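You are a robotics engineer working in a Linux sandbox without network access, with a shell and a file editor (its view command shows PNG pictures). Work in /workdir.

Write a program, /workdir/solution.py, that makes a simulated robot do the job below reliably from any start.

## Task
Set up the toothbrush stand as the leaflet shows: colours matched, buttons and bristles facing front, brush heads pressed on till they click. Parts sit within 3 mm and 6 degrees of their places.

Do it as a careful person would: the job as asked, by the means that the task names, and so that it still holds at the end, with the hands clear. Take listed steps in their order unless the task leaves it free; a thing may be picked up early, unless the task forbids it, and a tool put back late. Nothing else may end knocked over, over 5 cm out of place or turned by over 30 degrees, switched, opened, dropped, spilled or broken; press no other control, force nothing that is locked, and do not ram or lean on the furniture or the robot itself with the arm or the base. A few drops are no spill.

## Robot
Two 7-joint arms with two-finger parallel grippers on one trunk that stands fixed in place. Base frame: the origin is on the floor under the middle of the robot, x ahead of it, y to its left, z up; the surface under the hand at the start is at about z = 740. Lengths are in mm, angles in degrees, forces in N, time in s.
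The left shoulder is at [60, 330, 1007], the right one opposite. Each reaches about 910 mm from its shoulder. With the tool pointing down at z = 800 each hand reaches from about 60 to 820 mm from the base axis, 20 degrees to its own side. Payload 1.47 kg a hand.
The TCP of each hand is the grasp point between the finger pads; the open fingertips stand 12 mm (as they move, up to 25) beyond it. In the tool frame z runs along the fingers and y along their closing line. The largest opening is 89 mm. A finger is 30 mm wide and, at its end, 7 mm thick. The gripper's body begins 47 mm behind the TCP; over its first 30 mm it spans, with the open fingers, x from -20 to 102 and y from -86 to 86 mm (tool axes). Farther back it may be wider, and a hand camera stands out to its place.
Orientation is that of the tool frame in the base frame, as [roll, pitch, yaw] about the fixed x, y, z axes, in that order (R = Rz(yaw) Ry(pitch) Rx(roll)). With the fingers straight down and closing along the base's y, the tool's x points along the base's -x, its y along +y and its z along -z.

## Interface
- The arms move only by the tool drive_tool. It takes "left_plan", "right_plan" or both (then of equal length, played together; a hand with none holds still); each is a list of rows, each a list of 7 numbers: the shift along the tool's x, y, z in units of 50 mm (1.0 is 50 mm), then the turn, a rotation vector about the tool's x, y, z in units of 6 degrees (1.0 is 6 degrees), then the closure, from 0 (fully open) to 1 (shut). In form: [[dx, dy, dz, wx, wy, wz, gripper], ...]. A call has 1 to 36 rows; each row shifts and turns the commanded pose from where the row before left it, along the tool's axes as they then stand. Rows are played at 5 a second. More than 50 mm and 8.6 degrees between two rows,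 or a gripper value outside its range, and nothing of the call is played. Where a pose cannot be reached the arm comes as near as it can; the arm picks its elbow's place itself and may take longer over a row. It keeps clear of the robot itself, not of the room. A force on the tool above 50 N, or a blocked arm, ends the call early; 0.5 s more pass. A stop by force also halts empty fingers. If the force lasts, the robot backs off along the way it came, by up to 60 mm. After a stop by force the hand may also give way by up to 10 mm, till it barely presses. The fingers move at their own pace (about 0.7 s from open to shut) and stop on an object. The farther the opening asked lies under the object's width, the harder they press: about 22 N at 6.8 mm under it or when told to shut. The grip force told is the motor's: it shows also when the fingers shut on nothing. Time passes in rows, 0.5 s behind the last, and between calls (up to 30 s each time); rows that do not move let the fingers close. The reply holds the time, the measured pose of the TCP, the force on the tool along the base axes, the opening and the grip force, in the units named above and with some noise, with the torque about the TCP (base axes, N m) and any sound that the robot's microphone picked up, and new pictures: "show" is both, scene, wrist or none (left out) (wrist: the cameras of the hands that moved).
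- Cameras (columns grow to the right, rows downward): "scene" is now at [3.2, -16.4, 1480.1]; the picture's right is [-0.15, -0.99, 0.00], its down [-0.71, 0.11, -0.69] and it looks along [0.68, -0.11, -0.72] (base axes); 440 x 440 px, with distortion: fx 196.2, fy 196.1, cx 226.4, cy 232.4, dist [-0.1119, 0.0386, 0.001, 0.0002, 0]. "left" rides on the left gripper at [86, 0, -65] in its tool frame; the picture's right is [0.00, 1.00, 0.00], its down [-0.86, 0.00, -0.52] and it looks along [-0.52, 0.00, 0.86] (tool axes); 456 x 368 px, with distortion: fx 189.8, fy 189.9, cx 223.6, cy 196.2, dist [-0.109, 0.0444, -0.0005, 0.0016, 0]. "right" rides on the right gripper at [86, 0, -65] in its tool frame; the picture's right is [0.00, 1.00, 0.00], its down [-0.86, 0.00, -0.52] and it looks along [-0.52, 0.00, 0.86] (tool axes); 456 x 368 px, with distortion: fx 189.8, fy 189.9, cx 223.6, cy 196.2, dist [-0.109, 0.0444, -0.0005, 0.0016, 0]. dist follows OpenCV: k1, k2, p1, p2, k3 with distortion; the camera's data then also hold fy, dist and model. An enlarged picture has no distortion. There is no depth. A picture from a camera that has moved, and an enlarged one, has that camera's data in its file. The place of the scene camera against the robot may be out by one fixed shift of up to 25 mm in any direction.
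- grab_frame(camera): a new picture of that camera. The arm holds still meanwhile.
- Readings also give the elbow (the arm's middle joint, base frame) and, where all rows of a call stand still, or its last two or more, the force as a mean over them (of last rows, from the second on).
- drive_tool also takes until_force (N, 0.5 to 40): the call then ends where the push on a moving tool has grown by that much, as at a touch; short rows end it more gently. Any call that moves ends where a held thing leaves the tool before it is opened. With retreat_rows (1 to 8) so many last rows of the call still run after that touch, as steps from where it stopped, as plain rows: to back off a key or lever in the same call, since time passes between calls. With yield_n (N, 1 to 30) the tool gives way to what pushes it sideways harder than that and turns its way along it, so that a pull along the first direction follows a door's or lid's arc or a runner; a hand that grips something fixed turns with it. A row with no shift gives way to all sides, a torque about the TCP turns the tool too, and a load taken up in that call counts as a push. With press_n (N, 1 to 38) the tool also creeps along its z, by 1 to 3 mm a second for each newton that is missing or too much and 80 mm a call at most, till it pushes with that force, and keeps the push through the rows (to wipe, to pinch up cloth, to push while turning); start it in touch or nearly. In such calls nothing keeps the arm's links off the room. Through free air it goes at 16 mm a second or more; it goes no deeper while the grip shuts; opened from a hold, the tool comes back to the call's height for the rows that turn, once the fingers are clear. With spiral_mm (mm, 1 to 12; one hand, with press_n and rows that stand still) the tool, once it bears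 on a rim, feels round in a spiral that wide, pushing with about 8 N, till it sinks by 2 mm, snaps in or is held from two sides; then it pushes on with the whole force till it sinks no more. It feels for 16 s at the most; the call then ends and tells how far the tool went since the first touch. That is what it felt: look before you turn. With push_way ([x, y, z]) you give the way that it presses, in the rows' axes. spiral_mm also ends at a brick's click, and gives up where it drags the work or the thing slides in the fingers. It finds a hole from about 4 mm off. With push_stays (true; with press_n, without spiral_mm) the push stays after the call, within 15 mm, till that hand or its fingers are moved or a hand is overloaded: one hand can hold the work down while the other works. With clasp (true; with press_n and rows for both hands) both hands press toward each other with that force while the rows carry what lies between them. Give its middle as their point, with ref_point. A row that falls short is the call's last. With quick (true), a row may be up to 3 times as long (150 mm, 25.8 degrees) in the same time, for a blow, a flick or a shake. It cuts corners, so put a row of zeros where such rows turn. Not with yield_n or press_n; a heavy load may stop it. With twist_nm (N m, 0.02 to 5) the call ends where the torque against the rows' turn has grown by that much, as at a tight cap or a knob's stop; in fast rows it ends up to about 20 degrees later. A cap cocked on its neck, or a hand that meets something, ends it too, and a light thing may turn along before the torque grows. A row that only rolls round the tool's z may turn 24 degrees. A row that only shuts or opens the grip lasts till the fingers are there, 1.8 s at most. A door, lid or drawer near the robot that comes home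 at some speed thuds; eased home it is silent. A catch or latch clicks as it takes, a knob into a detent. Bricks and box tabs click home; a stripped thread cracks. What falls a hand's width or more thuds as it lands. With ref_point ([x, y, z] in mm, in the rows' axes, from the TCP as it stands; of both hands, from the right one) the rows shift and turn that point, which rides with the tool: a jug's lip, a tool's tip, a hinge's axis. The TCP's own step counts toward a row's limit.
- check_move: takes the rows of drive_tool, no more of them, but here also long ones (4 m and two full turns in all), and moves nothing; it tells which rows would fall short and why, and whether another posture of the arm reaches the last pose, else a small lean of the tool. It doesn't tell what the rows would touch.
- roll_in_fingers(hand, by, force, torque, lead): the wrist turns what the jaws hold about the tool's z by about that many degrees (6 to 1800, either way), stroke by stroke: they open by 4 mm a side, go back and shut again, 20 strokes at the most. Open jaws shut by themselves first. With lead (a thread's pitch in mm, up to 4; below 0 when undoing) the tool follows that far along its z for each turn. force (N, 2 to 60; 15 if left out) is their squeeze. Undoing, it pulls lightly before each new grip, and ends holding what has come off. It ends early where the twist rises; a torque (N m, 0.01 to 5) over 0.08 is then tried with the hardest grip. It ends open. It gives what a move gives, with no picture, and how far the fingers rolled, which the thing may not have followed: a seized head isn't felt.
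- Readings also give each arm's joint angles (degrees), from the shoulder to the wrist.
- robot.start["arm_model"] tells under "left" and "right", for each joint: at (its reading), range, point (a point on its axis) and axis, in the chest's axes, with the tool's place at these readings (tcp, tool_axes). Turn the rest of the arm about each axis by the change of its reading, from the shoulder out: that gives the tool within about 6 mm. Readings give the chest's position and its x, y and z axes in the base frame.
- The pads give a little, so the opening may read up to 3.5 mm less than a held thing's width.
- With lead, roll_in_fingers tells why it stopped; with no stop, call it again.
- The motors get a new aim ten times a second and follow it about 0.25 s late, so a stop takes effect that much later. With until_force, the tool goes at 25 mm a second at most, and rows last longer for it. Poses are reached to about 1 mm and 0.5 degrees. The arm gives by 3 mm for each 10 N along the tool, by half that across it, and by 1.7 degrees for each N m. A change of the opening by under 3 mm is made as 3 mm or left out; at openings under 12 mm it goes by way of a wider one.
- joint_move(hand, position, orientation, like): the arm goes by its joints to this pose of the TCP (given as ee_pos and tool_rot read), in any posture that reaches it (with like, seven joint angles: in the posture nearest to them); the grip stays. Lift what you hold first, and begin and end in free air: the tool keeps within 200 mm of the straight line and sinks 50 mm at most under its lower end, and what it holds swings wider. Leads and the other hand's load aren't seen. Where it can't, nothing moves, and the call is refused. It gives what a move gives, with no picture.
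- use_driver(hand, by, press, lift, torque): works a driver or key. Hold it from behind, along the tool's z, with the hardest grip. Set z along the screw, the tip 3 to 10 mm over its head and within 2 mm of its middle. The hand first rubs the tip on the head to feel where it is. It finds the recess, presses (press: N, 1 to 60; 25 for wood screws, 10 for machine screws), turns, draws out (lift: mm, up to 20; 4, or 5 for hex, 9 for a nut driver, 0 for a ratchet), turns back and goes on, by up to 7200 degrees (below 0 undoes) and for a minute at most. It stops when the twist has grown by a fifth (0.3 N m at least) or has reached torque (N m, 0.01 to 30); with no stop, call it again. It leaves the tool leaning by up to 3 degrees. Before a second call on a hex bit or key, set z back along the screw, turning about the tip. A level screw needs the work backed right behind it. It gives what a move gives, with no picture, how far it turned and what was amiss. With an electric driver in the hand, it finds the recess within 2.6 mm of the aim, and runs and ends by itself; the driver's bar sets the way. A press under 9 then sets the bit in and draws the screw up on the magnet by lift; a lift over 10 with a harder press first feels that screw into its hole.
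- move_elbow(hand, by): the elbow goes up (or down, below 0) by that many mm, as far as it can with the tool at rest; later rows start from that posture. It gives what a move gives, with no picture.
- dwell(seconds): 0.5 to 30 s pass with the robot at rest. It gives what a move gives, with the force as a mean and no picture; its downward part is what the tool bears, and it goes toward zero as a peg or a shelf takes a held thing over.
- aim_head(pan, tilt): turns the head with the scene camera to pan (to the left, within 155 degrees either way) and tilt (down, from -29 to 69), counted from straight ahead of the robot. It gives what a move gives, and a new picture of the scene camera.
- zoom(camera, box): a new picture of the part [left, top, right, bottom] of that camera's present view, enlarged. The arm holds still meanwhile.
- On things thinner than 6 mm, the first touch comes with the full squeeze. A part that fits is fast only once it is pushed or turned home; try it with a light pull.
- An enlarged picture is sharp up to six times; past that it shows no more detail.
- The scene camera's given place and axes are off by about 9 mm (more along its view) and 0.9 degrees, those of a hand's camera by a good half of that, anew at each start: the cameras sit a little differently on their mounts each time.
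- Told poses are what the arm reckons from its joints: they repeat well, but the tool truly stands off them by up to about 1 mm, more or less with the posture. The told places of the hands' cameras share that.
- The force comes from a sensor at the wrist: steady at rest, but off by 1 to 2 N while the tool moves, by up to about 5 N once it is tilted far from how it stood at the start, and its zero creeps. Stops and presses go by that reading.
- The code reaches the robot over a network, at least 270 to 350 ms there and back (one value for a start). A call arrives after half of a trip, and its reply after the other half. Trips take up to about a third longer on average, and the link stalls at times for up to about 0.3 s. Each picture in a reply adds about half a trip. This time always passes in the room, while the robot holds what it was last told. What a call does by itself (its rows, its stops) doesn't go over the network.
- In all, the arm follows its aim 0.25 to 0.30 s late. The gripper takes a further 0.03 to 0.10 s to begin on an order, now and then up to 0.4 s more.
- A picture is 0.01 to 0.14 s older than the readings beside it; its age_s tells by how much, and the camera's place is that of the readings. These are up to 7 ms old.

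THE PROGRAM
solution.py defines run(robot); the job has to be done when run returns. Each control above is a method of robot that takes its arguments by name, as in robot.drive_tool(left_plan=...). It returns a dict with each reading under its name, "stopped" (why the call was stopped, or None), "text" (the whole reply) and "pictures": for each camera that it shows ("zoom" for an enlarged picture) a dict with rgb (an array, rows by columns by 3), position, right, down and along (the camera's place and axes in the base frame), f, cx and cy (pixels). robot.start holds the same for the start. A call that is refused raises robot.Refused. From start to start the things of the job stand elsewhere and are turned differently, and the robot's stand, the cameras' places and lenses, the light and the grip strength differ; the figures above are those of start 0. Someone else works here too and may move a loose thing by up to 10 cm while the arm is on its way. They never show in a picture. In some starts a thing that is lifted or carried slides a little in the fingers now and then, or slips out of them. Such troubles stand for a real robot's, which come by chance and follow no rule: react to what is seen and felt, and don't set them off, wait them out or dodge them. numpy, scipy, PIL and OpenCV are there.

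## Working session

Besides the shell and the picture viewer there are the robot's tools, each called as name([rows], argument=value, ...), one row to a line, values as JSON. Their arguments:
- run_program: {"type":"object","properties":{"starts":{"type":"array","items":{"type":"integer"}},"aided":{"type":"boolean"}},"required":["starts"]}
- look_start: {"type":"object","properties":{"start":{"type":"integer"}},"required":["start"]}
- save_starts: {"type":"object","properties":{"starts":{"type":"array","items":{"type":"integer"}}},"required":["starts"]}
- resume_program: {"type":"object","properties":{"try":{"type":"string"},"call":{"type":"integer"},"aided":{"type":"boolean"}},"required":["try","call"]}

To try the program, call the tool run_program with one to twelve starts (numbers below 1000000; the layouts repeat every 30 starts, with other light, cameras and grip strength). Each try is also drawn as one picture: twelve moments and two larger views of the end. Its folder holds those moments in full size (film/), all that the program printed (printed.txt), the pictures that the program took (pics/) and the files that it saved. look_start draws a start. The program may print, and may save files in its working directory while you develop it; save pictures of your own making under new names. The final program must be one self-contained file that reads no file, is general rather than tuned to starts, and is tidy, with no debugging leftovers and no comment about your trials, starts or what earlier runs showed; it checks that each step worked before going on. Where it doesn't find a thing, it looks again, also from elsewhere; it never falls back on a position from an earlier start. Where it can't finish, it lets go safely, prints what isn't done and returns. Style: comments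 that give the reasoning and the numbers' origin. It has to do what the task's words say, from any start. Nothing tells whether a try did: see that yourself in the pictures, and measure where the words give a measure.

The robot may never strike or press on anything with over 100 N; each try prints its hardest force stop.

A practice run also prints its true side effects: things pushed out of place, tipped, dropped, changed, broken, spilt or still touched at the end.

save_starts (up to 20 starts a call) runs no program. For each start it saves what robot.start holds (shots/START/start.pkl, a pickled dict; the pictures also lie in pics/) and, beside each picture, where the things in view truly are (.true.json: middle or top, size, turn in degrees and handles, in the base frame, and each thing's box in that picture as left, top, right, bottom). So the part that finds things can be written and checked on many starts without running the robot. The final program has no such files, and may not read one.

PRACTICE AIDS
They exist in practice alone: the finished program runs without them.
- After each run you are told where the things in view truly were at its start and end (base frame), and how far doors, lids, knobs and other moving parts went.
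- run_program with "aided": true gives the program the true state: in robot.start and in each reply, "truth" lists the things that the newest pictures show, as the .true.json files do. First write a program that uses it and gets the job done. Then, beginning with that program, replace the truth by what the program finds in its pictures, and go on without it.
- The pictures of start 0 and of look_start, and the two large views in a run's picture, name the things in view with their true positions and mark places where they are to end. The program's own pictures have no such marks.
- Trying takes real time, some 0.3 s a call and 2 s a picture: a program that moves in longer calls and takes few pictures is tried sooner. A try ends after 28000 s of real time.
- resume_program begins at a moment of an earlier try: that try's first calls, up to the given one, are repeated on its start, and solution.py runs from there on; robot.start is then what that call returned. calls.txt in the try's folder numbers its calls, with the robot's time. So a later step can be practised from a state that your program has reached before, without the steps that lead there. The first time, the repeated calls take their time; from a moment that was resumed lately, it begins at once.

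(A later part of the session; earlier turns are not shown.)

```bash
cd /workdir; cat src/d_vision.py src/e_parts.py
```

```text
# ---------------------------------------------------------------- vision

# Each colour's hue, the half width of its hues, and the saturations between which it comes
# to count. The table's saturation stays under 0.2. The trays' hue is 27 and their saturation
# about 0.4, which the beaker exceeds even where it mirrors the white stand.
COLOURS = {"pink": (348, 18, 0.2, 0.32), "blue": (222, 18, 0.2, 0.32), "green": (105, 32, 0.2, 0.32),
           "teal": (164, 22, 0.2, 0.32), "purple": (295, 30, 0.15, 0.3), "orange": (21, 8, 0.4, 0.75),
           "red": (5, 12, 0.35, 0.5)}


def sample(image, pixels):
    pixels = np.asarray(pixels, np.float32)
    flat = pixels.reshape(-1, 1, 2)
    # cv2.remap takes under 32768 rows at a time.
    out = [cv2.remap(image, flat[k:k + 30000], None, cv2.INTER_LINEAR, borderMode=cv2.BORDER_REPLICATE)
           for k in range(0, len(flat), 30000)]
    return np.concatenate(out).reshape(pixels.shape[:-1] + image.shape[2:])


class View:
    """A picture of a hand's camera, with the place it was taken from."""

    def __init__(self, picture, arm):
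        self.arm, self.tool = arm, arm.tool.copy()
        self.fingers = hand_pieces(round(arm.opening))[:5]           # with their links and the palm
        self.f, self.centre = picture["f"], np.array([picture["cx"], picture["cy"]])
        u, _, vt = np.linalg.svd(np.array([picture[k] for k in ("right", "down", "along")]).T)
        self.told = shift(*picture["position"])
        self.told[:3, :3] = u @ vt
        self.told = arm.bias @ self.told
        self.rgb = cv2.GaussianBlur(picture["rgb"].astype(np.float32) / 255, (0, 0), 0.8)
        self.size = np.array(self.rgb.shape[1::-1])
        self.tone = np.log(self.rgb + 0.1)       # so that edges count alike in light and shade
        self.hsv = cv2.cvtColor(self.rgb, cv2.COLOR_RGB2HSV)
        self.maps = {}

    @property
    def camera(self):
        return self.told @ self.arm.mount

    def likeness(self, colour):
        """For each pixel, from 0 to 1, how much it looks like the colour."""
        if colour not in self.maps:
            hue, saturation, value = np.moveaxis(self.hsv, 2, 0)
            if colour == "any":
                like = np.full_like(hue, 0.5)
            elif colour in ("pale", "white"):        # white plastic, in light or shade
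                like = ramp(saturation, 0.5, 0.35) * ramp(value, 0.1, 0.2)
            elif colour == "dark":
                like = ramp(value, 0.45, 0.3)
            elif colour == "bright":     # lit white: much more blue light than table or tray
                blue = self.rgb[..., 2]
                like = self.likeness("pale") * ramp(blue / np.median(blue), 1.1, 1.5)
            elif colour == "near red":   # within 14 mm of red, at the distance of a survey
                like = cv2.dilate(self.likeness("red"), np.ones((int(28 * self.f / 330),) * 2))
            else:
                middle, spread, faint, full = COLOURS[colour]
                like = ramp(np.abs(wrap(hue - middle)), spread + 8, spread) * ramp(saturation, faint, full)
                like *= ramp(value, 0.05, 0.1)
            self.maps[colour] = like.astype(np.float32)
        return self.maps[colour]

    def pixels(self, points, pose=None):
        """Where points appear; pose takes them to the camera, by default from the base."""
        seen = carry(inverse(self.camera) if pose is None else pose, points)
        return seen[..., :2] / np.maximum(seen[..., 2:], 1) * self.f + self.centre

    def shows(self, pixels, border=3):
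        return ((pixels > border) & (pixels < self.size - 1 - border)).all(-1)

    def hidden(self, points, others):
        """Whether the fingers or other things lie between the camera and the points."""
        out = np.zeros(len(points), bool)
        for pieces, pose in [(self.fingers, self.tool)] + list(others):
            local = inverse(pose)
            eye = carry(local, self.camera[:3, 3])
            rays = carry(local, points) - eye
            for piece in pieces:
                out |= piece.entry(eye, rays) < 0.995
        return out

    def contrast(self, pixels, step, colours):
        """How well an outline at these pixels parts its colours from what is a step beyond."""
        inner, outer = pixels - step, pixels + step
        strength = norm(sample(self.tone, inner) - sample(self.tone, outer))
        return strength / (strength + 0.15) * self.colour_fit(inner, outer, colours)

    def colour_fit(self, inner, outer, colours):
        out = np.zeros(inner.shape[:-1])
        for colour in set(colours):
            like, own = self.likeness(colour), colours == colour
            if colour == "pale":         # the table is pale too, but darker
                same = ramp((sample(self.tone, inner[own]) - sample(self.tone, outer[own]))[..., 2], 0.1, 0)
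            else:
                same = sample(like, outer[own])
            out[own] = (0.1 + 0.9 * sample(like, inner[own])) * (1 - 0.6 * same)
        return out


class Outline:
    """The points of a shape that make its visible edges in a view, with the edges' outward
    normals in the picture, their colours and the pixels per mm there."""

    def __init__(self, pieces, pose, view, others=(), pitch=1.5):
        local = inverse(view.camera) @ pose
        pieces = [piece for piece in pieces if piece.colour]
        points, normals, colours = [np.zeros((0, 3))], [np.zeros((0, 2))], []
        for piece in pieces:
            if carry(local, piece.points)[:, 2].min() < 10:
                continue
            flat = view.pixels(piece.points, local).astype(np.float32)
            loop = cv2.convexHull(flat, returnPoints=False)[:, 0]
            loop = np.append(loop, loop[0])
            sides = np.diff(flat[loop], axis=0)
            run = np.append(0, np.cumsum(norm(sides)))
            gap = max(3.0, pitch * view.f / carry(local, piece.middle)[2])
            at = np.arange(gap / 2, run[-1], gap)
            side = sides[np.searchsorted(run, at) - 1]
            points.append(np.stack([np.interp(at, run, axis) for axis in piece.points[loop].T], 1))
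            normals.append(side[:, ::-1] * [1, -1] / norm(side)[:, None])
            colours += [piece.colour] * len(at)
        points, normals, colours = np.vstack(points), np.vstack(normals), np.array(colours, object)

        # An edge shows unless, just outside it, the shape is nearer or has the same colour.
        depth = carry(local, points)[:, 2]
        eye = inverse(local)[:3, 3]
        rays = points + 0.4 * normals @ local[:2, :3] - eye
        entries = np.array([piece.entry(eye, rays) for piece in pieces])
        beyond = np.array([piece.colour for piece in pieces], object)[entries.argmin(0)]
        first = entries.min(0)
        keep = np.isinf(first) | ((first > 1 - 1.0 / depth) & (beyond != colours))
        self.whole = keep.sum()
        keep &= view.shows(view.pixels(points, local))
        keep &= ~view.hidden(carry(pose, points + 0.8 * normals @ local[:2, :3]), others)
        self.points, self.normals, self.colours = points[keep], normals[keep], colours[keep]
        self.scale = view.f / depth[keep]
        self.local, self.view = local, view

    def edges(self, reach):
        """The four likeliest edges within reach of each point: offsets in mm and scores."""
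        view, count = self.view, len(self.points)
        span = np.ceil(min(reach * self.scale.max(), 60) + 3)
        steps = np.arange(-span, span + 0.1, 0.5)
        pixels = view.pixels(self.points, self.local)[:, None]
        normals = self.normals[:, None]
        line = pixels + steps[:, None] * normals
        tangent = normals[..., ::-1] * [1, -1]
        # Edges lie where the light itself, not its logarithm, changes fastest.
        profile = sum(sample(view.rgb, line + k * tangent) for k in (-1.5, 0, 1.5)) / 3
        slope = norm(gaussian_filter1d(profile, 1.6, axis=1, order=1, mode="nearest"))
        before, here, after = slope[:, :-2], slope[:, 1:-1], slope[:, 2:]
        peaks = (here > before) & (here >= after) & view.shows(line[:, 1:-1], 1)
        score = peaks * view.contrast(line[:, 1:-1], 2.5 * normals, self.colours)
        score *= here / (here + 0.004)
        offset = steps[1:-1] + 0.25 * (before - after) / np.minimum(before - 2 * here + after, -1e-9)
        best = np.arange(count)[:, None], np.argsort(-score, axis=1)[:, :4]
        return np.where(peaks, offset, 0)[best] / self.scale[:, None], score[best]


def adjust(pieces, views, place, spreads, reach, others=(), pitch=1.5, worth=15):
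    """Finds the parameters for which the shape's outline lies on the pictures' edges.
    place(parameters, view) is the shape's pose as that view's camera has it; the spreads
    say how far each parameter may be from zero. Edges first attract from `reach` mm away,
    then from ever nearer. Neighbouring points err alike, so a view counts as only `worth`
    of them. Also returns the share of the outline that has found an edge."""
    spreads = np.array(spreads, float)
    values = np.zeros(len(spreads))
    found = 0.0
    for pull in np.geomspace(reach, 0.35, max(2, int(np.log2(reach / 0.35) + 1.5))):
        slopes, offsets, scores, blurs, whole = [], [], [], [], 0
        for view in views:
            outline = Outline(pieces, place(values, view), view, others, pitch)
            whole += outline.whole
            if len(outline.points) < 4:
                continue
            to_camera = inverse(view.camera)
            start = view.pixels(outline.points, outline.local)
            moved = [view.pixels(outline.points, to_camera @ place(values + 0.01 * unit, view)) - start
                     for unit in np.eye(len(values))]
            slopes.append((np.array(moved) * outline.normals).sum(-1).T / 0.01 / outline.scale[:, None])
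            offset, score = outline.edges(2.5 * pull)
            offsets.append(offset)
            scores.append(score)
            blurs.append(0.6 / outline.scale)
        if not slopes:
            return values, 0.0
        slope, offset, score, blur = map(np.concatenate, (slopes, offsets, scores, blurs))
        change = np.zeros(len(values))
        width = np.hypot(pull, blur)
        for _ in range(6):
            share = score * np.exp(-0.5 * ((offset - (slope @ change)[:, None]) / width[:, None]) ** 2)
            total = share.sum(1)
            target = (share * offset).sum(1) / (total + 1e-9)
            weight = total / (total + 0.1) / width ** 2 * min(1, worth * len(slopes) / len(slope))
            change = np.linalg.solve((slope.T * weight) @ slope + np.diag(spreads ** -2.0),
                                     (slope.T * weight) @ target - values / spreads ** 2)
        values = values + change
        near = np.abs(offset - (slope @ change)[:, None]) < 1.5 * width[:, None]
        found = ramp((score * near).max(1), 0.06, 0.2).sum() / max(len(score), 0.25 * whole, 15)
    return values, found


def fit(pieces, pose, views, spreads, reach, others=(), about=None):
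    """The pose near a guess that fits the views, and how well. The spreads are along and
    about the axes of the frame `about`, by default level ones through the shape's origin."""
    about = shift(*pose[:3, 3]) if about is None else about
    rest = inverse(about) @ pose
    values, found = adjust(pieces, views, lambda six, _: about @ nudge(six) @ rest, spreads, reach, others)
    return about @ nudge(values) @ rest, found


def match(pieces, pose, offsets, views, slack, others=()):
    """How well the outline fits the views, to within `slack` mm, at each offset from a pose."""
    total, count, whole = np.zeros(len(offsets)), 0, 0
    for view in views:
        outline = Outline(pieces, pose, view, others, pitch=2 * slack)
        whole += outline.whole
        if len(outline.points):
            pixels = view.pixels(carry(pose, outline.points)[:, None] + offsets)
            step = (outline.normals * np.maximum(slack * outline.scale, 1.5)[:, None])[:, None]
            total += (view.contrast(pixels, step, outline.colours) * view.shows(pixels)).sum(0)
            count += len(pixels)
    return total / max(count, 0.4 * whole, 1)


def level_grid(xs, ys, pitch):
    xs, ys = (np.arange(low, high + pitch / 2, pitch) for low, high in (xs, ys))
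    return np.stack(np.meshgrid(xs, ys, [0.0]), -1).reshape(-1, 3)


def showing(colour, points, views, others):
    """Whether points have a colour in at least half of the views that see them."""
    votes = np.array([view.shows(pixels) & (sample(view.likeness(colour), pixels) > 0.3)
                      for view in views for pixels in [view.pixels(points)]])
    some = np.flatnonzero(votes.any(0))
    seen = np.array([view.shows(view.pixels(points[some])) & ~view.hidden(points[some], others) for view in views])
    return some[(votes[:, some] & seen).sum(0) >= np.maximum(seen.sum(0) / 2, 1)]


def search(pieces, keys, rests, places, views, others=(), slack=2.0):
    """Candidate poses of a shape, best first. Each resting pose is tried at each of the
    level places where its key points, (colour, point) pairs, show their colours."""
    results, by_height = [], {}
    for rest in rests:
        x, y, z = carry(rest, keys[0][1])
        if round(z) not in by_height:
            by_height[round(z)] = places[showing(keys[0][0], places + z * UP, views, others)]
        left = by_height[round(z)] - [x, y, 0]
        for colour, point in keys[1:]:
            if len(left):
                left = left[showing(colour, left + carry(rest, point), views, others)]
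        # The outline hardly changes within a cell, so it is worked out once for each.
        cells, index = np.unique(np.round(left / 50), axis=0, return_inverse=True)
        for k in range(len(cells)):
            group = left[index.ravel() == k]
            middle = group.mean(0)
            scores = match(pieces, shift(*middle) @ rest, group - middle, views, slack, others)
            results.append((scores.max(), shift(*group[scores.argmax()]) @ rest))
    return [pose for _, pose in sorted(results, key=lambda result: -result[0])]

# ---------------------------------------------------------------- parts

class Part:
    """A part's shape, how it is gripped, where it belongs and where it was last seen."""

    keys = ()            # (colour, point) pairs that show in any picture of the part
    period = 360         # the turn after which it looks the same; 0 for a round part
    alike = 360          # the turn after which it is in its place again
    askew = 4.5          # the largest error of heading that is let pass
    lookalikes = ()      # turns after which its outline is nearly the same
    rests = ()           # when it lies: (roll about its axis, rise of that axis) pairs
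    contact = (0, 0, 0)  # where the fingers take it
    waist = 0.0          # how far up its axis they take it when it has fallen
    bite = 10.0          # how far the fingertips reach past that point
    width = 0.0          # what the opening reads when it is held
    leeway = 14.0        # how much wider the fingers open to go round it
    grips = {}           # the tool's headings relative to it, each with a cost
    way = -UP            # the direction in which it goes home, in the stand's frame
    travel = HOLE_DEPTH  # how far it goes from the first possible touch
    push = 4.0           # the force at which that move ends
    excess = 2.5         # how far past its place it is sent, so that it surely bears
    slack = 7.0          # stopped within this of its place, it is past the rim
    play = 0.4           # how far it can shift sideways in its place
    # The offsets to aim at, one after the other, as long as it is stopped at the rim.
    tries = [(0, 0, 0)] + [(x * k, y * k, 0) for k in (0.8, 1.5) for x, y in ((1, 0), (-1, 0), (0, 1), (0, -1))]
    socketed = False     # on its tray, a socket may hide its foot
    shown = 0            # the heading from which a camera sees it best in its place
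    side = 1             # the side of the stand on which to look for it first

    def __init__(self, name, pieces, home, base=None, host=None):
        self.name, self.pieces = name, pieces
        self.home = home         # in the stand's frame
        self.base = base         # the part that must be in place before it
        self.host = host         # the part that it goes over
        self.head = None         # the brush head on it
        self.hood = None         # the hood on it
        self.pose = None
        self.sure = False        # it was at that pose when last looked at
        self.faced = False       # its heading is settled
        self.done = False
        self.upset = False       # it has fallen, so it may be either way up
        self.points = np.vstack([piece.points for piece in pieces])
        self.cloud = np.vstack([piece.skin(4.0) for piece in pieces])
        self.height = self.points[:, 2].max()
        self.middle = (self.points.min(0) + self.points.max(0)) / 2

    def bases(self):
        """The parts that must be in place before it, from the lowest up."""
        return self.base.bases() + [self.base] if self.base else []

    def headings(self, step):
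        return np.arange(0, self.period or 1, step)

    def standing(self, step=20):
        """Upright poses over the origin, on a surface at height zero."""
        return [turn(z=yaw) for yaw in self.headings(step)]

    def fallen(self):
        """The other poses in which it can come to rest. Longer parts need finer turns."""
        step = 360 / np.ceil(np.pi * self.height / 8)
        poses = [turn(z=yaw) @ turn(y=90 - rise) @ turn(z=roll)
                 for roll, rise in self.rests for yaw in np.arange(0, 360, step)]
        return [self.grounded(pose) for pose in poses]

    def grounded(self, pose):
        """The pose moved so that the middle is over the origin and the lowest point at zero."""
        x, y, _ = carry(pose, self.middle)
        return shift(-x, -y, -carry(pose, self.points)[:, 2].min()) @ pose

    def face(self, views, others):
        """Settles the heading, where fitting alone could stop at a wrong one. Returns False
        if the views do not tell."""
        poses = [fit(self.pieces, self.pose @ turn(z=yaw), views, (2, 2, 1, 0.1, 0.1, 15), 2, others)[0]
                 for yaw in self.lookalikes]
        self.pose = max(poses, key=lambda pose: match(self.pieces, pose, np.zeros((1, 3)), views, 0.5, others)[0],
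                        default=self.pose)
        return True

    def end_up(self, views, others):
        """Settles what the outline leaves open about which end is the top."""
        return True

    def flip(self):
        self.pose = self.pose @ shift(z=self.height) @ turn(x=180)

    def patch(self, view, points, normal, others):
        """The pixels of those surface points that face the camera and are not hidden."""
        points, normal = carry(self.pose, points), self.pose[:3, :3] @ normal
        sight = view.camera[:3, 3] - points
        pixels = view.pixels(points)
        return pixels[(sight @ normal > 0.3 * norm(sight)) & view.shows(pixels) & ~view.hidden(points, others)]


ANY_GRIP = {yaw: 0.0 for yaw in range(0, 360, 15)}


class Pan(Part):
    keys = (("teal", (30, 60, 5)), ("teal", (30, -60, 5)))
    contact, bite, width = (-17.5, 0, 8), 5.5, 18.1      # the tab; the fingers clear the wall
    grips = {0: 0.0, 180: 3.0}
    way, travel, push, excess, slack = np.array([1.0, 0.0, 0.0]), 63.0, 4.0, 0.7, 2.0
    # The slot is 1.2 mm higher and 2.6 mm wider than the pan.
    tries = [(0, y, z) for y in (0, 0.8, -0.8) for z in (0.4, -0.3, 1.1, -1.0)]
    side = -1

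    def standing(self, step=4):
        return super().standing(step)


class Tube(Part):
    keys = (("near red", (0, 0, 15)), ("pale", (0, 0, 110)))
    period, rests, socketed, side = 180, ((0, -7),), True, -1
    contact, waist, width, leeway = (0, 0, 96), 45, 13.4, 22.0
    grips = {90: 0.0, 270: 0.0}                          # flat faces, which fixes its heading

    def face(self, views, others):
        """The label is on the front only; its print makes that face uneven in tone."""
        ys, zs = (grid.ravel() for grid in np.meshgrid(np.arange(-9, 9.1), np.arange(50, 95.1)))
        votes = []
        for side in (-1, 1):
            points = np.c_[side * np.interp(zs, (55, 90), (11, 6)), ys, zs]
            for view in views:
                pixels = self.patch(view, points, np.array([side, 0, 0.12]), others)
                if len(pixels) > 0.7 * len(points):
                    tone = view.tone[..., 1]
                    print_share = np.mean(sample(cv2.GaussianBlur(tone, (0, 0), 4) - tone, pixels) > 0.06)
                    votes.append(-side * np.clip(print_share - 0.06, -0.06, 0.1))
        if sum(votes) < -0.03 or (sum(votes) < 0 and not self.faced):
            self.pose = self.pose @ turn(z=180)
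        return abs(sum(votes)) > 0.03


class Timer(Part):
    keys = (("purple", (0, 0, 76)), ("purple", (0, 0, 16)))
    period, rests, socketed, side = 0, ((0, 0),), True, -1
    contact, waist, bite, width = (0, 0, 76), 70, 9.0, 23.8
    grips = ANY_GRIP

    def end_up(self, views, others):
        """The reddish sand is in the lower bulb."""
        redness = 0.0
        for view in views:
            for z, sign in ((26, 1), (60, -1)):
                tone = sample(view.tone, view.pixels(carry(self.pose, oval(z, 2, 2)))).mean(0)
                redness += sign * (tone[0] - tone[1])
        if redness < 0:
            self.flip()
        return True


class Beaker(Part):
    keys = (("orange", (0, 0, 20)), ("orange", (0, 0, 60)))
    period, rests, side = 0, ((0, -3),), -1
    contact, waist, width, leeway = (0, 0, 55), 45, 52.0, 18.0
    grips = ANY_GRIP
    travel, slack, play = 9.0, 4.5, 1.0

    def fallen(self):
        return super().fallen() + [self.grounded(turn(x=180))]


class Handle(Part):
    rests, socketed, askew = ((0, 0),), True, 3.5
    contact, waist, width = (0, 0, 101), 90, 26.0        # the palm then clears the shaft
    # Within 35 degrees of front or back the pads miss the button. From the front, the
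    # camera can check the heading in the hand.
    grips = {side + yaw: side / 120 + abs(yaw) / 60 for side in (0, 180) for yaw in range(-30, 31, 10)}

    def __init__(self, colour):
        home = shift(0, HANDLE_HOLES[colour], -HOLE_DEPTH)
        super().__init__(colour + " handle", handle_shape(colour), home)
        self.keys = ((colour, (0, 0, 115)), (colour, (0, 0, 25)))

    def standing(self, step=90):
        return super().standing(step)

    def face(self, views, others):
        """Turns the pose to where the white panel is, or else to the side not yet seen."""
        angles = np.arange(0, 360, 5)
        total, count = np.zeros(len(angles)), np.zeros(len(angles))
        for k, angle in enumerate(angles):
            normal = turn(z=angle)[:3, :3] @ [-1, 0, 0]
            for view in views:
                pixels = self.patch(view, 13.5 * normal + np.outer(np.arange(50, 78, 3), UP), normal, others)
                if len(pixels):
                    total[k] += (1 - sample(view.likeness(self.pieces[0].colour), pixels)).sum()
                    count[k] += len(pixels)
        white = gaussian_filter1d((total + 0.3) / (count + 1), 3, mode="wrap")
        angle = wrap(angles[white.argmax()])
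        if not self.faced or (white.max() > 0.55 and abs(angle) > 10):
            self.pose = self.pose @ turn(z=angle)
        return white.max() > 0.55


class Ring(Part):
    period = 0
    contact, bite, width, leeway = (0, 0, 2.5), 2.5, 17.3, 16.0
    grips = {yaw: 1.5 * (yaw % 90 > 0) for yaw in ANY_GRIP}          # square to the tray it stays level
    travel, push, slack = 24.0, 3.0, 2.5

    def __init__(self, colour, handle):
        super().__init__(colour + " name ring", ring_shape(colour), handle.home @ shift(z=130), handle, handle)
        self.keys = ((colour, (6.8, 0, 5)), (colour, (-6.8, 0, 5)))

    def fallen(self):
        return [self.grounded(turn(z=yaw) @ turn(y=lean)) for yaw in range(0, 360, 30) for lean in (35, 90)]


class Head(Part):
    keys = (("bright", (0, 0, 69)), ("pale", (0, 0, 15)))
    lookalikes = range(0, 360, 45)
    rests = ((0, -3), (90, -1), (180, 3), (270, -1))
    waist = 20
    contact, bite, width = (-2, 0, 60), 12.0, 10.8       # across the plate, which fixes its heading
    grips, shown = {180: 0.0, 0: 2.0}, 180               # from the back it shows against the table
    travel, push, slack = 19.0, 3.0, 2.5

    def __init__(self, colour, ring):
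        super().__init__(colour + " handle's brush head", head_shape(), ring.home @ shift(z=5), ring, ring.host)
        self.host.head = self

    def standing(self, step=60):
        return super().standing(step)


class Hood(Part):
    period, alike, lookalikes, rests = 180, 180, (0, 90), ((0, 0), (90, 0))
    contact, waist, bite, width = (0, 0, 16), 14, 8.0, 16.3
    grips = {180: 0.0, 0: 0.5, 90: 1.0, 270: 1.0}
    travel, push, play, askew = 21.5, 3.0, 0.8, 5.5

    def __init__(self, colour, head):
        super().__init__(colour + " hood", hood_shape(colour), head.home @ shift(-4.4, 0, 50.4), head, head)
        self.keys = ((colour, (0, 0, 12)),)
        head.hood = self


def all_parts():
    """In the leaflet's order. Of each three, the one farthest from the left arm comes first."""
    parts = [Pan("drip pan", pan_shape(), shift(-30, 0, 746.3 - STAND_TOP)),
             Tube("paste tube", tube_shape(), shift(*TUBE_HOLE, -HOLE_DEPTH)),
             Timer("sand timer", timer_shape(), shift(*TIMER_HOLE, -HOLE_DEPTH)),
             Beaker("beaker", beaker_shape(), shift(*BOSS))]
    colours = ("green", "pink", "blue")
    parts += [Handle(colour) for colour in colours]
    for kind in (Ring, Head, Hood):
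        parts += [kind(colour, base) for colour, base in zip(colours, parts[-3:])]
    return parts
```

```bash
cd /workdir; cat src/f_scene.py src/g_find.py
```

```text
# ---------------------------------------------------------------- the scene: moving in it

RIMS = 757.0             # the trays' rims, sockets and pedestals reach no higher
CRUISE = 945.0           # from this height the fingers clear a handle, wherever it has been put


class Scene:
    """What is known to stand where, and moves that keep clear of it."""

    def __init__(self, robot):
        self.robot = robot
        self.arms = [Arm(robot, "right"), Arm(robot, "left")]
        self.parts = all_parts()
        self.top = stand_top()
        self.stand = None
        self.fixed = np.vstack([STAND_BODY.skin(8.0), self.top[-1].skin(5.0), LEAFLET.skin(15.0)])

    def placed(self, but=()):
        return [part for part in self.parts if part.sure and part not in but]

    def others(self, *but):
        """What can hide a part from a camera."""
        things = [(part.pieces, part.pose) for part in self.placed(but)]
        return things + [([STAND_BODY, LEAFLET], self.stand)]

    def cloud(self, *but):
        return np.vstack([carry(self.stand, self.fixed)]
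                         + [carry(part.pose, part.cloud) for part in self.placed(but)])

    @staticmethod
    def room(pieces, pose, cloud):
        """The gap between pieces and a cloud of points, up to 30 mm; below 0 they overlap."""
        local = carry(inverse(pose), cloud)
        gap = 30.0
        for piece in pieces:
            near = local[norm(local - piece.middle) < piece.radius + gap]
            if len(near):
                gap = min(gap, (near @ piece.faces[:, :3].T + piece.faces[:, 3]).max(1).min())
        return gap

    @staticmethod
    def lowest(pieces, pose):
        return min(carry(pose, piece.points)[:, 2].min() for piece in pieces)

    def route(self, arm, goal):
        """Up, across and down to the goal. An empty hand crosses high. A load crosses as low
        as is clear, since a part that slips should fall little; a detour past the stand's
        front may allow a lower way."""
        start = arm.aim
        cloud = self.cloud(arm.load)
        hand = hand_pieces(round(arm.opening))
        load = arm.load.pieces if arm.load else []

        def clear(pose):
            solids = [(hand, pose)] + ([(load, pose @ arm.held)] if load else [])
            return arm.stretch(pose) > 200 and all(self.lowest(*solid) > RIMS + 3 and self.room(*solid, cloud) > 9
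                                                   for solid in solids)

        def crossing(z, ahead):
            ends = [placed_at(pose, (*pose[:2, 3], max(z, pose[2, 3]))) for pose in (start, goal)]
            if not ahead:
                return ends
            return [ends[0], *(placed_at(pose, (self.stand[0, 3] - ahead, pose[1, 3], z)) for pose in ends), ends[1]]

        hop = norm(start[:2, 3] - goal[:2, 3]) < 25
        for z in np.arange(min(start[2, 3], goal[2, 3]) if load or hop else CRUISE, 1200, 12.0):
            for ahead in (0, 80) if load else (0,):
                corners = crossing(z, ahead)
                if all(clear(pose) for a, b in zip(corners, corners[1:]) for pose in [a] + arm.path(a, b, 15.0)):
                    return corners + [goal]
        raise Setback("no clear way")

    def make_way(self, arm):
        for other in self.arms:
            if other is not arm and norm(other.tool[:3, 3] - other.park[:3, 3]) > 20:
                self.follow(other, self.route(other, other.park))

    def travel(self, arm, goal):
        self.make_way(arm)
        route = self.route(arm, goal)
        # Once the upper arm has rolled this far, the shoulder soon meets a limit.
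        if (abs(arm.joints[2]) > 75 and not arm.load) or not arm.can_follow(*route):
            self.straighten(arm)
            route = self.route(arm, goal)
            if not arm.can_follow(*route):
                raise Setback("out of reach")
        self.follow(arm, route)

    def straighten(self, arm):
        self.follow(arm, self.route(arm, arm.park))
        arm.straighten()

    def follow(self, arm, route, **options):
        stopped = arm.move(*route, **options)
        if stopped:
            raise Setback(stopped)

    def view_of(self, arm, point, distance, yaw, slant=0):
        """A tool pose whose camera looks at a point from a distance, with about that heading
        and tilt. The point lies 18 degrees off the tool's axis, well clear of the fingers."""
        cloud = self.cloud()
        options = []
        for swing, tilt, extra in itertools.product(range(-180, 180, 15), range(-45, 46, 15), (0, 60, 120)):
            pose = shift(*point) @ facing(yaw + swing, tilt) @ turn(y=-18) @ shift(z=-distance - extra)
            pose = pose @ turn(y=18) @ shift(*-np.array(CAMERA_PLACE))
            options.append((arm.strain(pose) + abs(swing) / 30 + abs(tilt - slant) / 30 + extra / 60, pose))
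        for cost, pose in sorted(options, key=lambda option: option[0]):
            hand = hand_pieces(round(arm.opening))
            if cost < np.inf and self.lowest(hand, pose) > RIMS + 25 and all(
                    self.room(hand, shift(z=up) @ pose, cloud) > 15 for up in (0, 40, 80, 120)):
                return pose
        raise Setback("no place to look from")

    def observe(self, arm, points, distance, yaw, slant=0, margin=10.0):
        points = np.array(points, float)
        self.travel(arm, self.view_of(arm, (points.min(0) + points.max(0)) / 2, distance, yaw, slant))
        return arm.look(points, margin)

    def find_stand(self, arm):
        """Looks over the table from on high until the stand's top is made out."""
        keys = [("bright", (x, y, 0)) for x, y in ((30, -95), (30, 95), (32, 0), (85, 55), (-20, -36))]
        rests = [shift(z=STAND_TOP) @ turn(z=yaw) for yaw in range(-45, 46, 3)]
        for x, y in ((420, 60), (420, -60), (380, 250)):
            self.follow(arm, [shift(x, y * arm.sign, 1100) @ facing(10 * arm.sign)])
            views = [arm.look([(400, -230, STAND_TOP), (400, 260, STAND_TOP), (720, 0, STAND_TOP)] if y == 60 else None)]
            for pose in search(self.top, keys, rests, level_grid((300, 780), (-450, 300), 3), views, slack=3)[:1]:
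                pose, found = fit(self.top, pose, views, (10, 10, 10, 1, 1, 4), 5)
                if found > 0.55:
                    self.stand = shift(*pose[:2, 3], STAND_TOP) @ turn(z=yaw_of(pose))
                    return
        raise Setback("the stand is not in sight")

    def look_at_stand(self, arm):
        """The stand is light enough to slide. Follows it, with all that is on it."""
        view = self.observe(arm, carry(self.stand, STAND_BODY.points), 240, 10 * arm.sign, slant=30)
        others = [(part.pieces, part.pose) for part in self.placed() if not isinstance(part, Pan)]
        stand, found = fit(self.top, self.stand, [view], (12, 12, 0.01, 0.01, 0.01, 3), 12, others)
        if found < 0.55:
            raise Setback("the stand has moved")
        for part in self.parts:
            if part.done:
                part.pose = stand @ inverse(self.stand) @ part.pose
        self.stand = stand
        return view

    def calibrate(self, arm, first):
        """Fits the camera's mount and the stand's place together. Opposite headings tell a
        shifted camera from a shifted stand, two distances tell a tilted camera from a
        shifted one, and a sideways move tells a rolled camera from a turned stand."""
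        corners = carry(self.stand, self.top[0].points)
        middle = corners.mean(0)
        views = []
        for distance, yaw, aside in ((290, 180, 0), (190, 180, 0), (280, 15, 150), (280, 15, -40), (170, 15, 0)):
            point = middle + [0, aside * arm.sign, 0]
            self.travel(arm, self.view_of(arm, point, distance, yaw * arm.sign))
            views.append(arm.look(corners, 8))
        stand = self.stand

        def place(values, view):
            return view.camera @ inverse(nudge(values[6:])) @ inverse(view.camera) @ stand @ nudge(values[:6])

        spreads = (10, 10, 0.01, 0.01, 0.01, 3) + (6, 6, 6, 0.6, 0.6, 0.6)
        values, found = adjust(self.top, views, place, spreads, 12, pitch=3, worth=200)
        if found < 0.7:
            raise Setback("the stand is not clear in the pictures")
        arm.mount = arm.mount @ nudge(values[6:])
        if first:
            self.stand = stand @ nudge(values[:6])
        else:
            arm.bias = stand @ inverse(nudge(values[:6])) @ inverse(stand)
            arm.tool, arm.aim = arm.bias @ arm.tool, arm.bias @ arm.aim
        arm.centre()
        arm.closure = 0.0


# ---------------------------------------------------------------- the scene: finding the parts

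SOCKETS = [box(None, (-2000, 2000), (-2000, 2000), (700, RIMS))], np.eye(4)
UPRIGHT = 20.0           # a part that leans less than this is gripped as if it stood
SEEN = 0.6               # the share of its outline that must fit for a part to count as seen


def apart(a, b, point=(0, 0, 0)):
    """How far a point moves between two poses, and by how much they differ in turn."""
    return norm(carry(a, point) - carry(b, point)), norm(rotation_of(inverse(a) @ b))


class Finder(Scene):
    def screens(self, part, pose):
        """What can hide the part in that pose."""
        standing = part.socketed and lean_of(pose) < UPRIGHT and TABLE + 1.5 < pose[2, 3] < RIMS - 5
        return self.others(part) + [SOCKETS] * int(standing)

    def measure(self, part, pose, views, reach=4.0, rise=2.0):
        """Fits a part near a pose, with the freedom that its support leaves it."""
        spin = 10.0 if part.period else 0.01
        pieces, about = part.pieces, pose
        if lean_of(pose) > UPRIGHT:
            spreads, about = (4, 4, rise, 6, 6, spin), placed_at(pose, carry(pose, part.middle))
        elif apart(pose, self.seat(part))[0] > 7:                    # on a level surface
            spreads = (4, 4, rise, *[0.05 if lean_of(pose) < 1 else 6] * 2, spin)
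        elif isinstance(part, Pan):                                  # in its slot only the tab shows
            pieces, spreads = pieces[1:], (4, 0.5, 0.3, 0.05, 0.05, 0.3)
        else:                                                        # a seat keeps it upright
            pose = about = shift(*self.seat(part)[:2, 3], pose[2, 3]) @ turn(z=yaw_of(pose))
            spreads = (part.play, part.play, 3, 0.2, 0.2, spin)
        return fit(pieces, pose, views, spreads, reach, self.screens(part, pose), about)

    def confirm(self, part, views, **options):
        pose, found = self.measure(part, part.pose, views, **options)
        part.sure = found > SEEN
        if part.sure:
            part.pose = pose
        return part.sure

    def seek(self, part, views, centre, span, fallen):
        """Searches the views for the part, standing or fallen, within a span of a point."""
        places = level_grid((centre[0] - span, centre[0] + span), (centre[1] - span, centre[1] + span), 2.0)
        local = carry(inverse(self.stand), places)
        on_stand = (np.abs(local[:, 0] - 34) < 64) & (np.abs(local[:, 1]) < 115)
        levels = [((TABLE + TRAY) / 2, places[~on_stand]), (STAND_TOP, places[on_stand])]
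        if isinstance(part, Ring) and not fallen:
            levels.append((PEDESTAL, places[~on_stand]))
        rests = part.fallen() if fallen else part.standing()
        starts = [] if fallen else [self.seat(part)]
        for z, spots in levels:
            if len(spots):
                others = self.screens(part, shift(z=z) @ rests[0]) if rests else []
                ranked = search(part.pieces, part.keys, [shift(z=z) @ rest for rest in rests], spots, views, others)
                starts += [pose for pose in ranked[:40] if self.is_free(part, pose)][:4]
        best = SEEN
        for start in starts:
            pose, found = self.measure(part, start, views)
            if found > best and self.is_free(part, pose):
                best, part.pose, part.sure, part.faced = found, pose, True, False
        return part.sure

    def is_free(self, part, pose):
        """Whether no other part is known to take up that room."""
        middle = carry(pose, part.cloud).mean(0, keepdims=True)
        return all(self.room(other.pieces, other.pose, middle) > 0
                   for other in self.placed((part, part.host, part.base)))

    def seat(self, part, stand=None):
        """The part's place: on its host where that stands now, or else on the stand."""
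        stand = self.stand if stand is None else stand
        if part.host is None or not part.host.done:
            return stand @ part.home
        return part.host.pose @ inverse(part.host.home) @ part.home

    def survey(self, x, y, again=0):
        """Looks at the table around a point of the stand's frame from three sides, other
        ones each time it is asked again, and brings the loose parts' places up to date."""
        centre = carry(self.stand, (x, y, 0))
        arm = self.arms[int(centre[1] > 0)]
        corners = [centre + (i * 140, j * 140, z - STAND_TOP) for i in (-1, 1) for j in (-1, 1) for z in (TABLE, 790)]
        views = [self.observe(arm, corners, 330, (yaw + 45 * again) * arm.sign, margin=0)
                 for yaw in (20, 110, 200)]
        self.take_stock(views, centre)

    def take_stock(self, views, centre):
        loose = [part for part in self.parts if not part.done]
        for part in loose:
            if part.sure and np.abs(part.pose[:2, 3] - centre[:2]).max() < 150 and not self.confirm(part, views):
                part.upset = True
        # Tall parts first: once known, they explain what they hide of the others.
        missing = sorted((part for part in loose if not part.sure), key=lambda part: -part.height)
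        for fallen in (False, True):
            for part in missing:
                if not part.sure and (part.upset or not fallen) and self.seek(part, views, centre, 200, fallen):
                    self.settle(part, views)

    def settle(self, part, views):
        """Reads from the views what the outline leaves open."""
        others = self.screens(part, part.pose)
        if part.upset and part.end_up(views, others):
            part.upset = False
        if lean_of(part.pose) < UPRIGHT:
            part.faced |= part.face(views, others)

    def ground(self, part, views):
        """One view leaves the distance vague, so the part is put on the level it stands on
        and fitted there. The tray is favoured over the table, which lies 4 mm lower."""
        bottom = self.lowest(part.pieces, part.pose)
        levels = [TABLE, TRAY, STAND_TOP] + [PEDESTAL] * isinstance(part, Ring)
        level = min(levels, key=lambda z: abs(z - bottom - 0.7))
        if abs(level - bottom) < 3.5:
            part.pose = self.measure(part, shift(z=level - bottom) @ part.pose, views, reach=3.0, rise=0.1)[0]

    def close_look(self, part):
        """Looks at one part obliquely, from two sides, to settle what a survey left open."""
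        points = carry(part.pose, part.points)
        arm = self.arms[int(points[0, 1] > 0)]
        axis = part.pose[:3, 2 if UPRIGHT < lean_of(part.pose) < 135 else 0]
        heading = np.degrees(np.arctan2(axis[1], axis[0]))
        views = [self.observe(arm, points, 150 + part.height / 2, heading + yaw, slant=15) for yaw in (0, 180)]
        if self.confirm(part, views):
            self.settle(part, views)
        if not self.confirm(part, views):
            raise Setback("it is no longer where it was")

    def check(self, part):
        """Looks at a part on the stand again, from a second side if the first does not show
        it. A head is seen to turn by the button of its handle."""
        before = part.pose
        points = carry(before, part.pieces[1].points if isinstance(part, Pan) else part.points)
        arm = max(self.arms, key=lambda arm: norm(arm.tool[:3, 3] - arm.park[:3, 3]))
        for yaw in (0, 40 * arm.sign):
            view = self.observe(arm, points, 150 + part.height / 2, yaw_of(self.stand) + part.shown + yaw, slant=15)
            if self.confirm(part, [view]):
                break
        if part.sure and isinstance(part, Handle):
            self.settle(part, [view])
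            self.confirm(part, [view])
            if part.head.done:
                part.head.pose = part.head.pose @ turn(z=yaw_of(part.pose) - yaw_of(before))

    def all_in_place(self, arm, centre):
        """Whether the loose parts around a point still stand where they were last seen."""
        near = [part for part in self.placed() if not part.done and norm(part.pose[:2, 3] - centre[:2]) < 170]
        view = arm.look(np.vstack([carry(part.pose, part.points) for part in near]), 8)
        for part in near:
            outline = Outline(part.pieces, part.pose, view, self.screens(part, part.pose))
            if len(outline.points) > 0.6 * outline.whole and self.measure(part, part.pose, [view], 3.0)[1] < 0.4:
                return False
        return True

    def survey_near(self, point, again=0):
        self.survey(*np.clip(carry(inverse(self.stand), point)[:2], (-90, -480), (20, 480)), again)

    def find(self, part):
        """Surveys first where the part was last, then ever farther from there."""
        areas = [(-10, 290), (-10, -290), (-70, 0), (-100, 480), (-100, -480), (170, 420), (170, -420)]
        last = carry(self.stand, (-10, 290 * part.side, 0)) if part.pose is None else part.pose[:3, 3]
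        areas.sort(key=lambda area: norm(carry(self.stand, (*area, 0))[:2] - last[:2]))
        for again in range(2):
            for area in [None] + areas:
                try:
                    self.survey(*area, again) if area else self.survey_near(last, again)
                except Setback:
                    continue
                if part.sure:
                    return
                part.upset = True
        raise Lost("it is nowhere to be seen")
```

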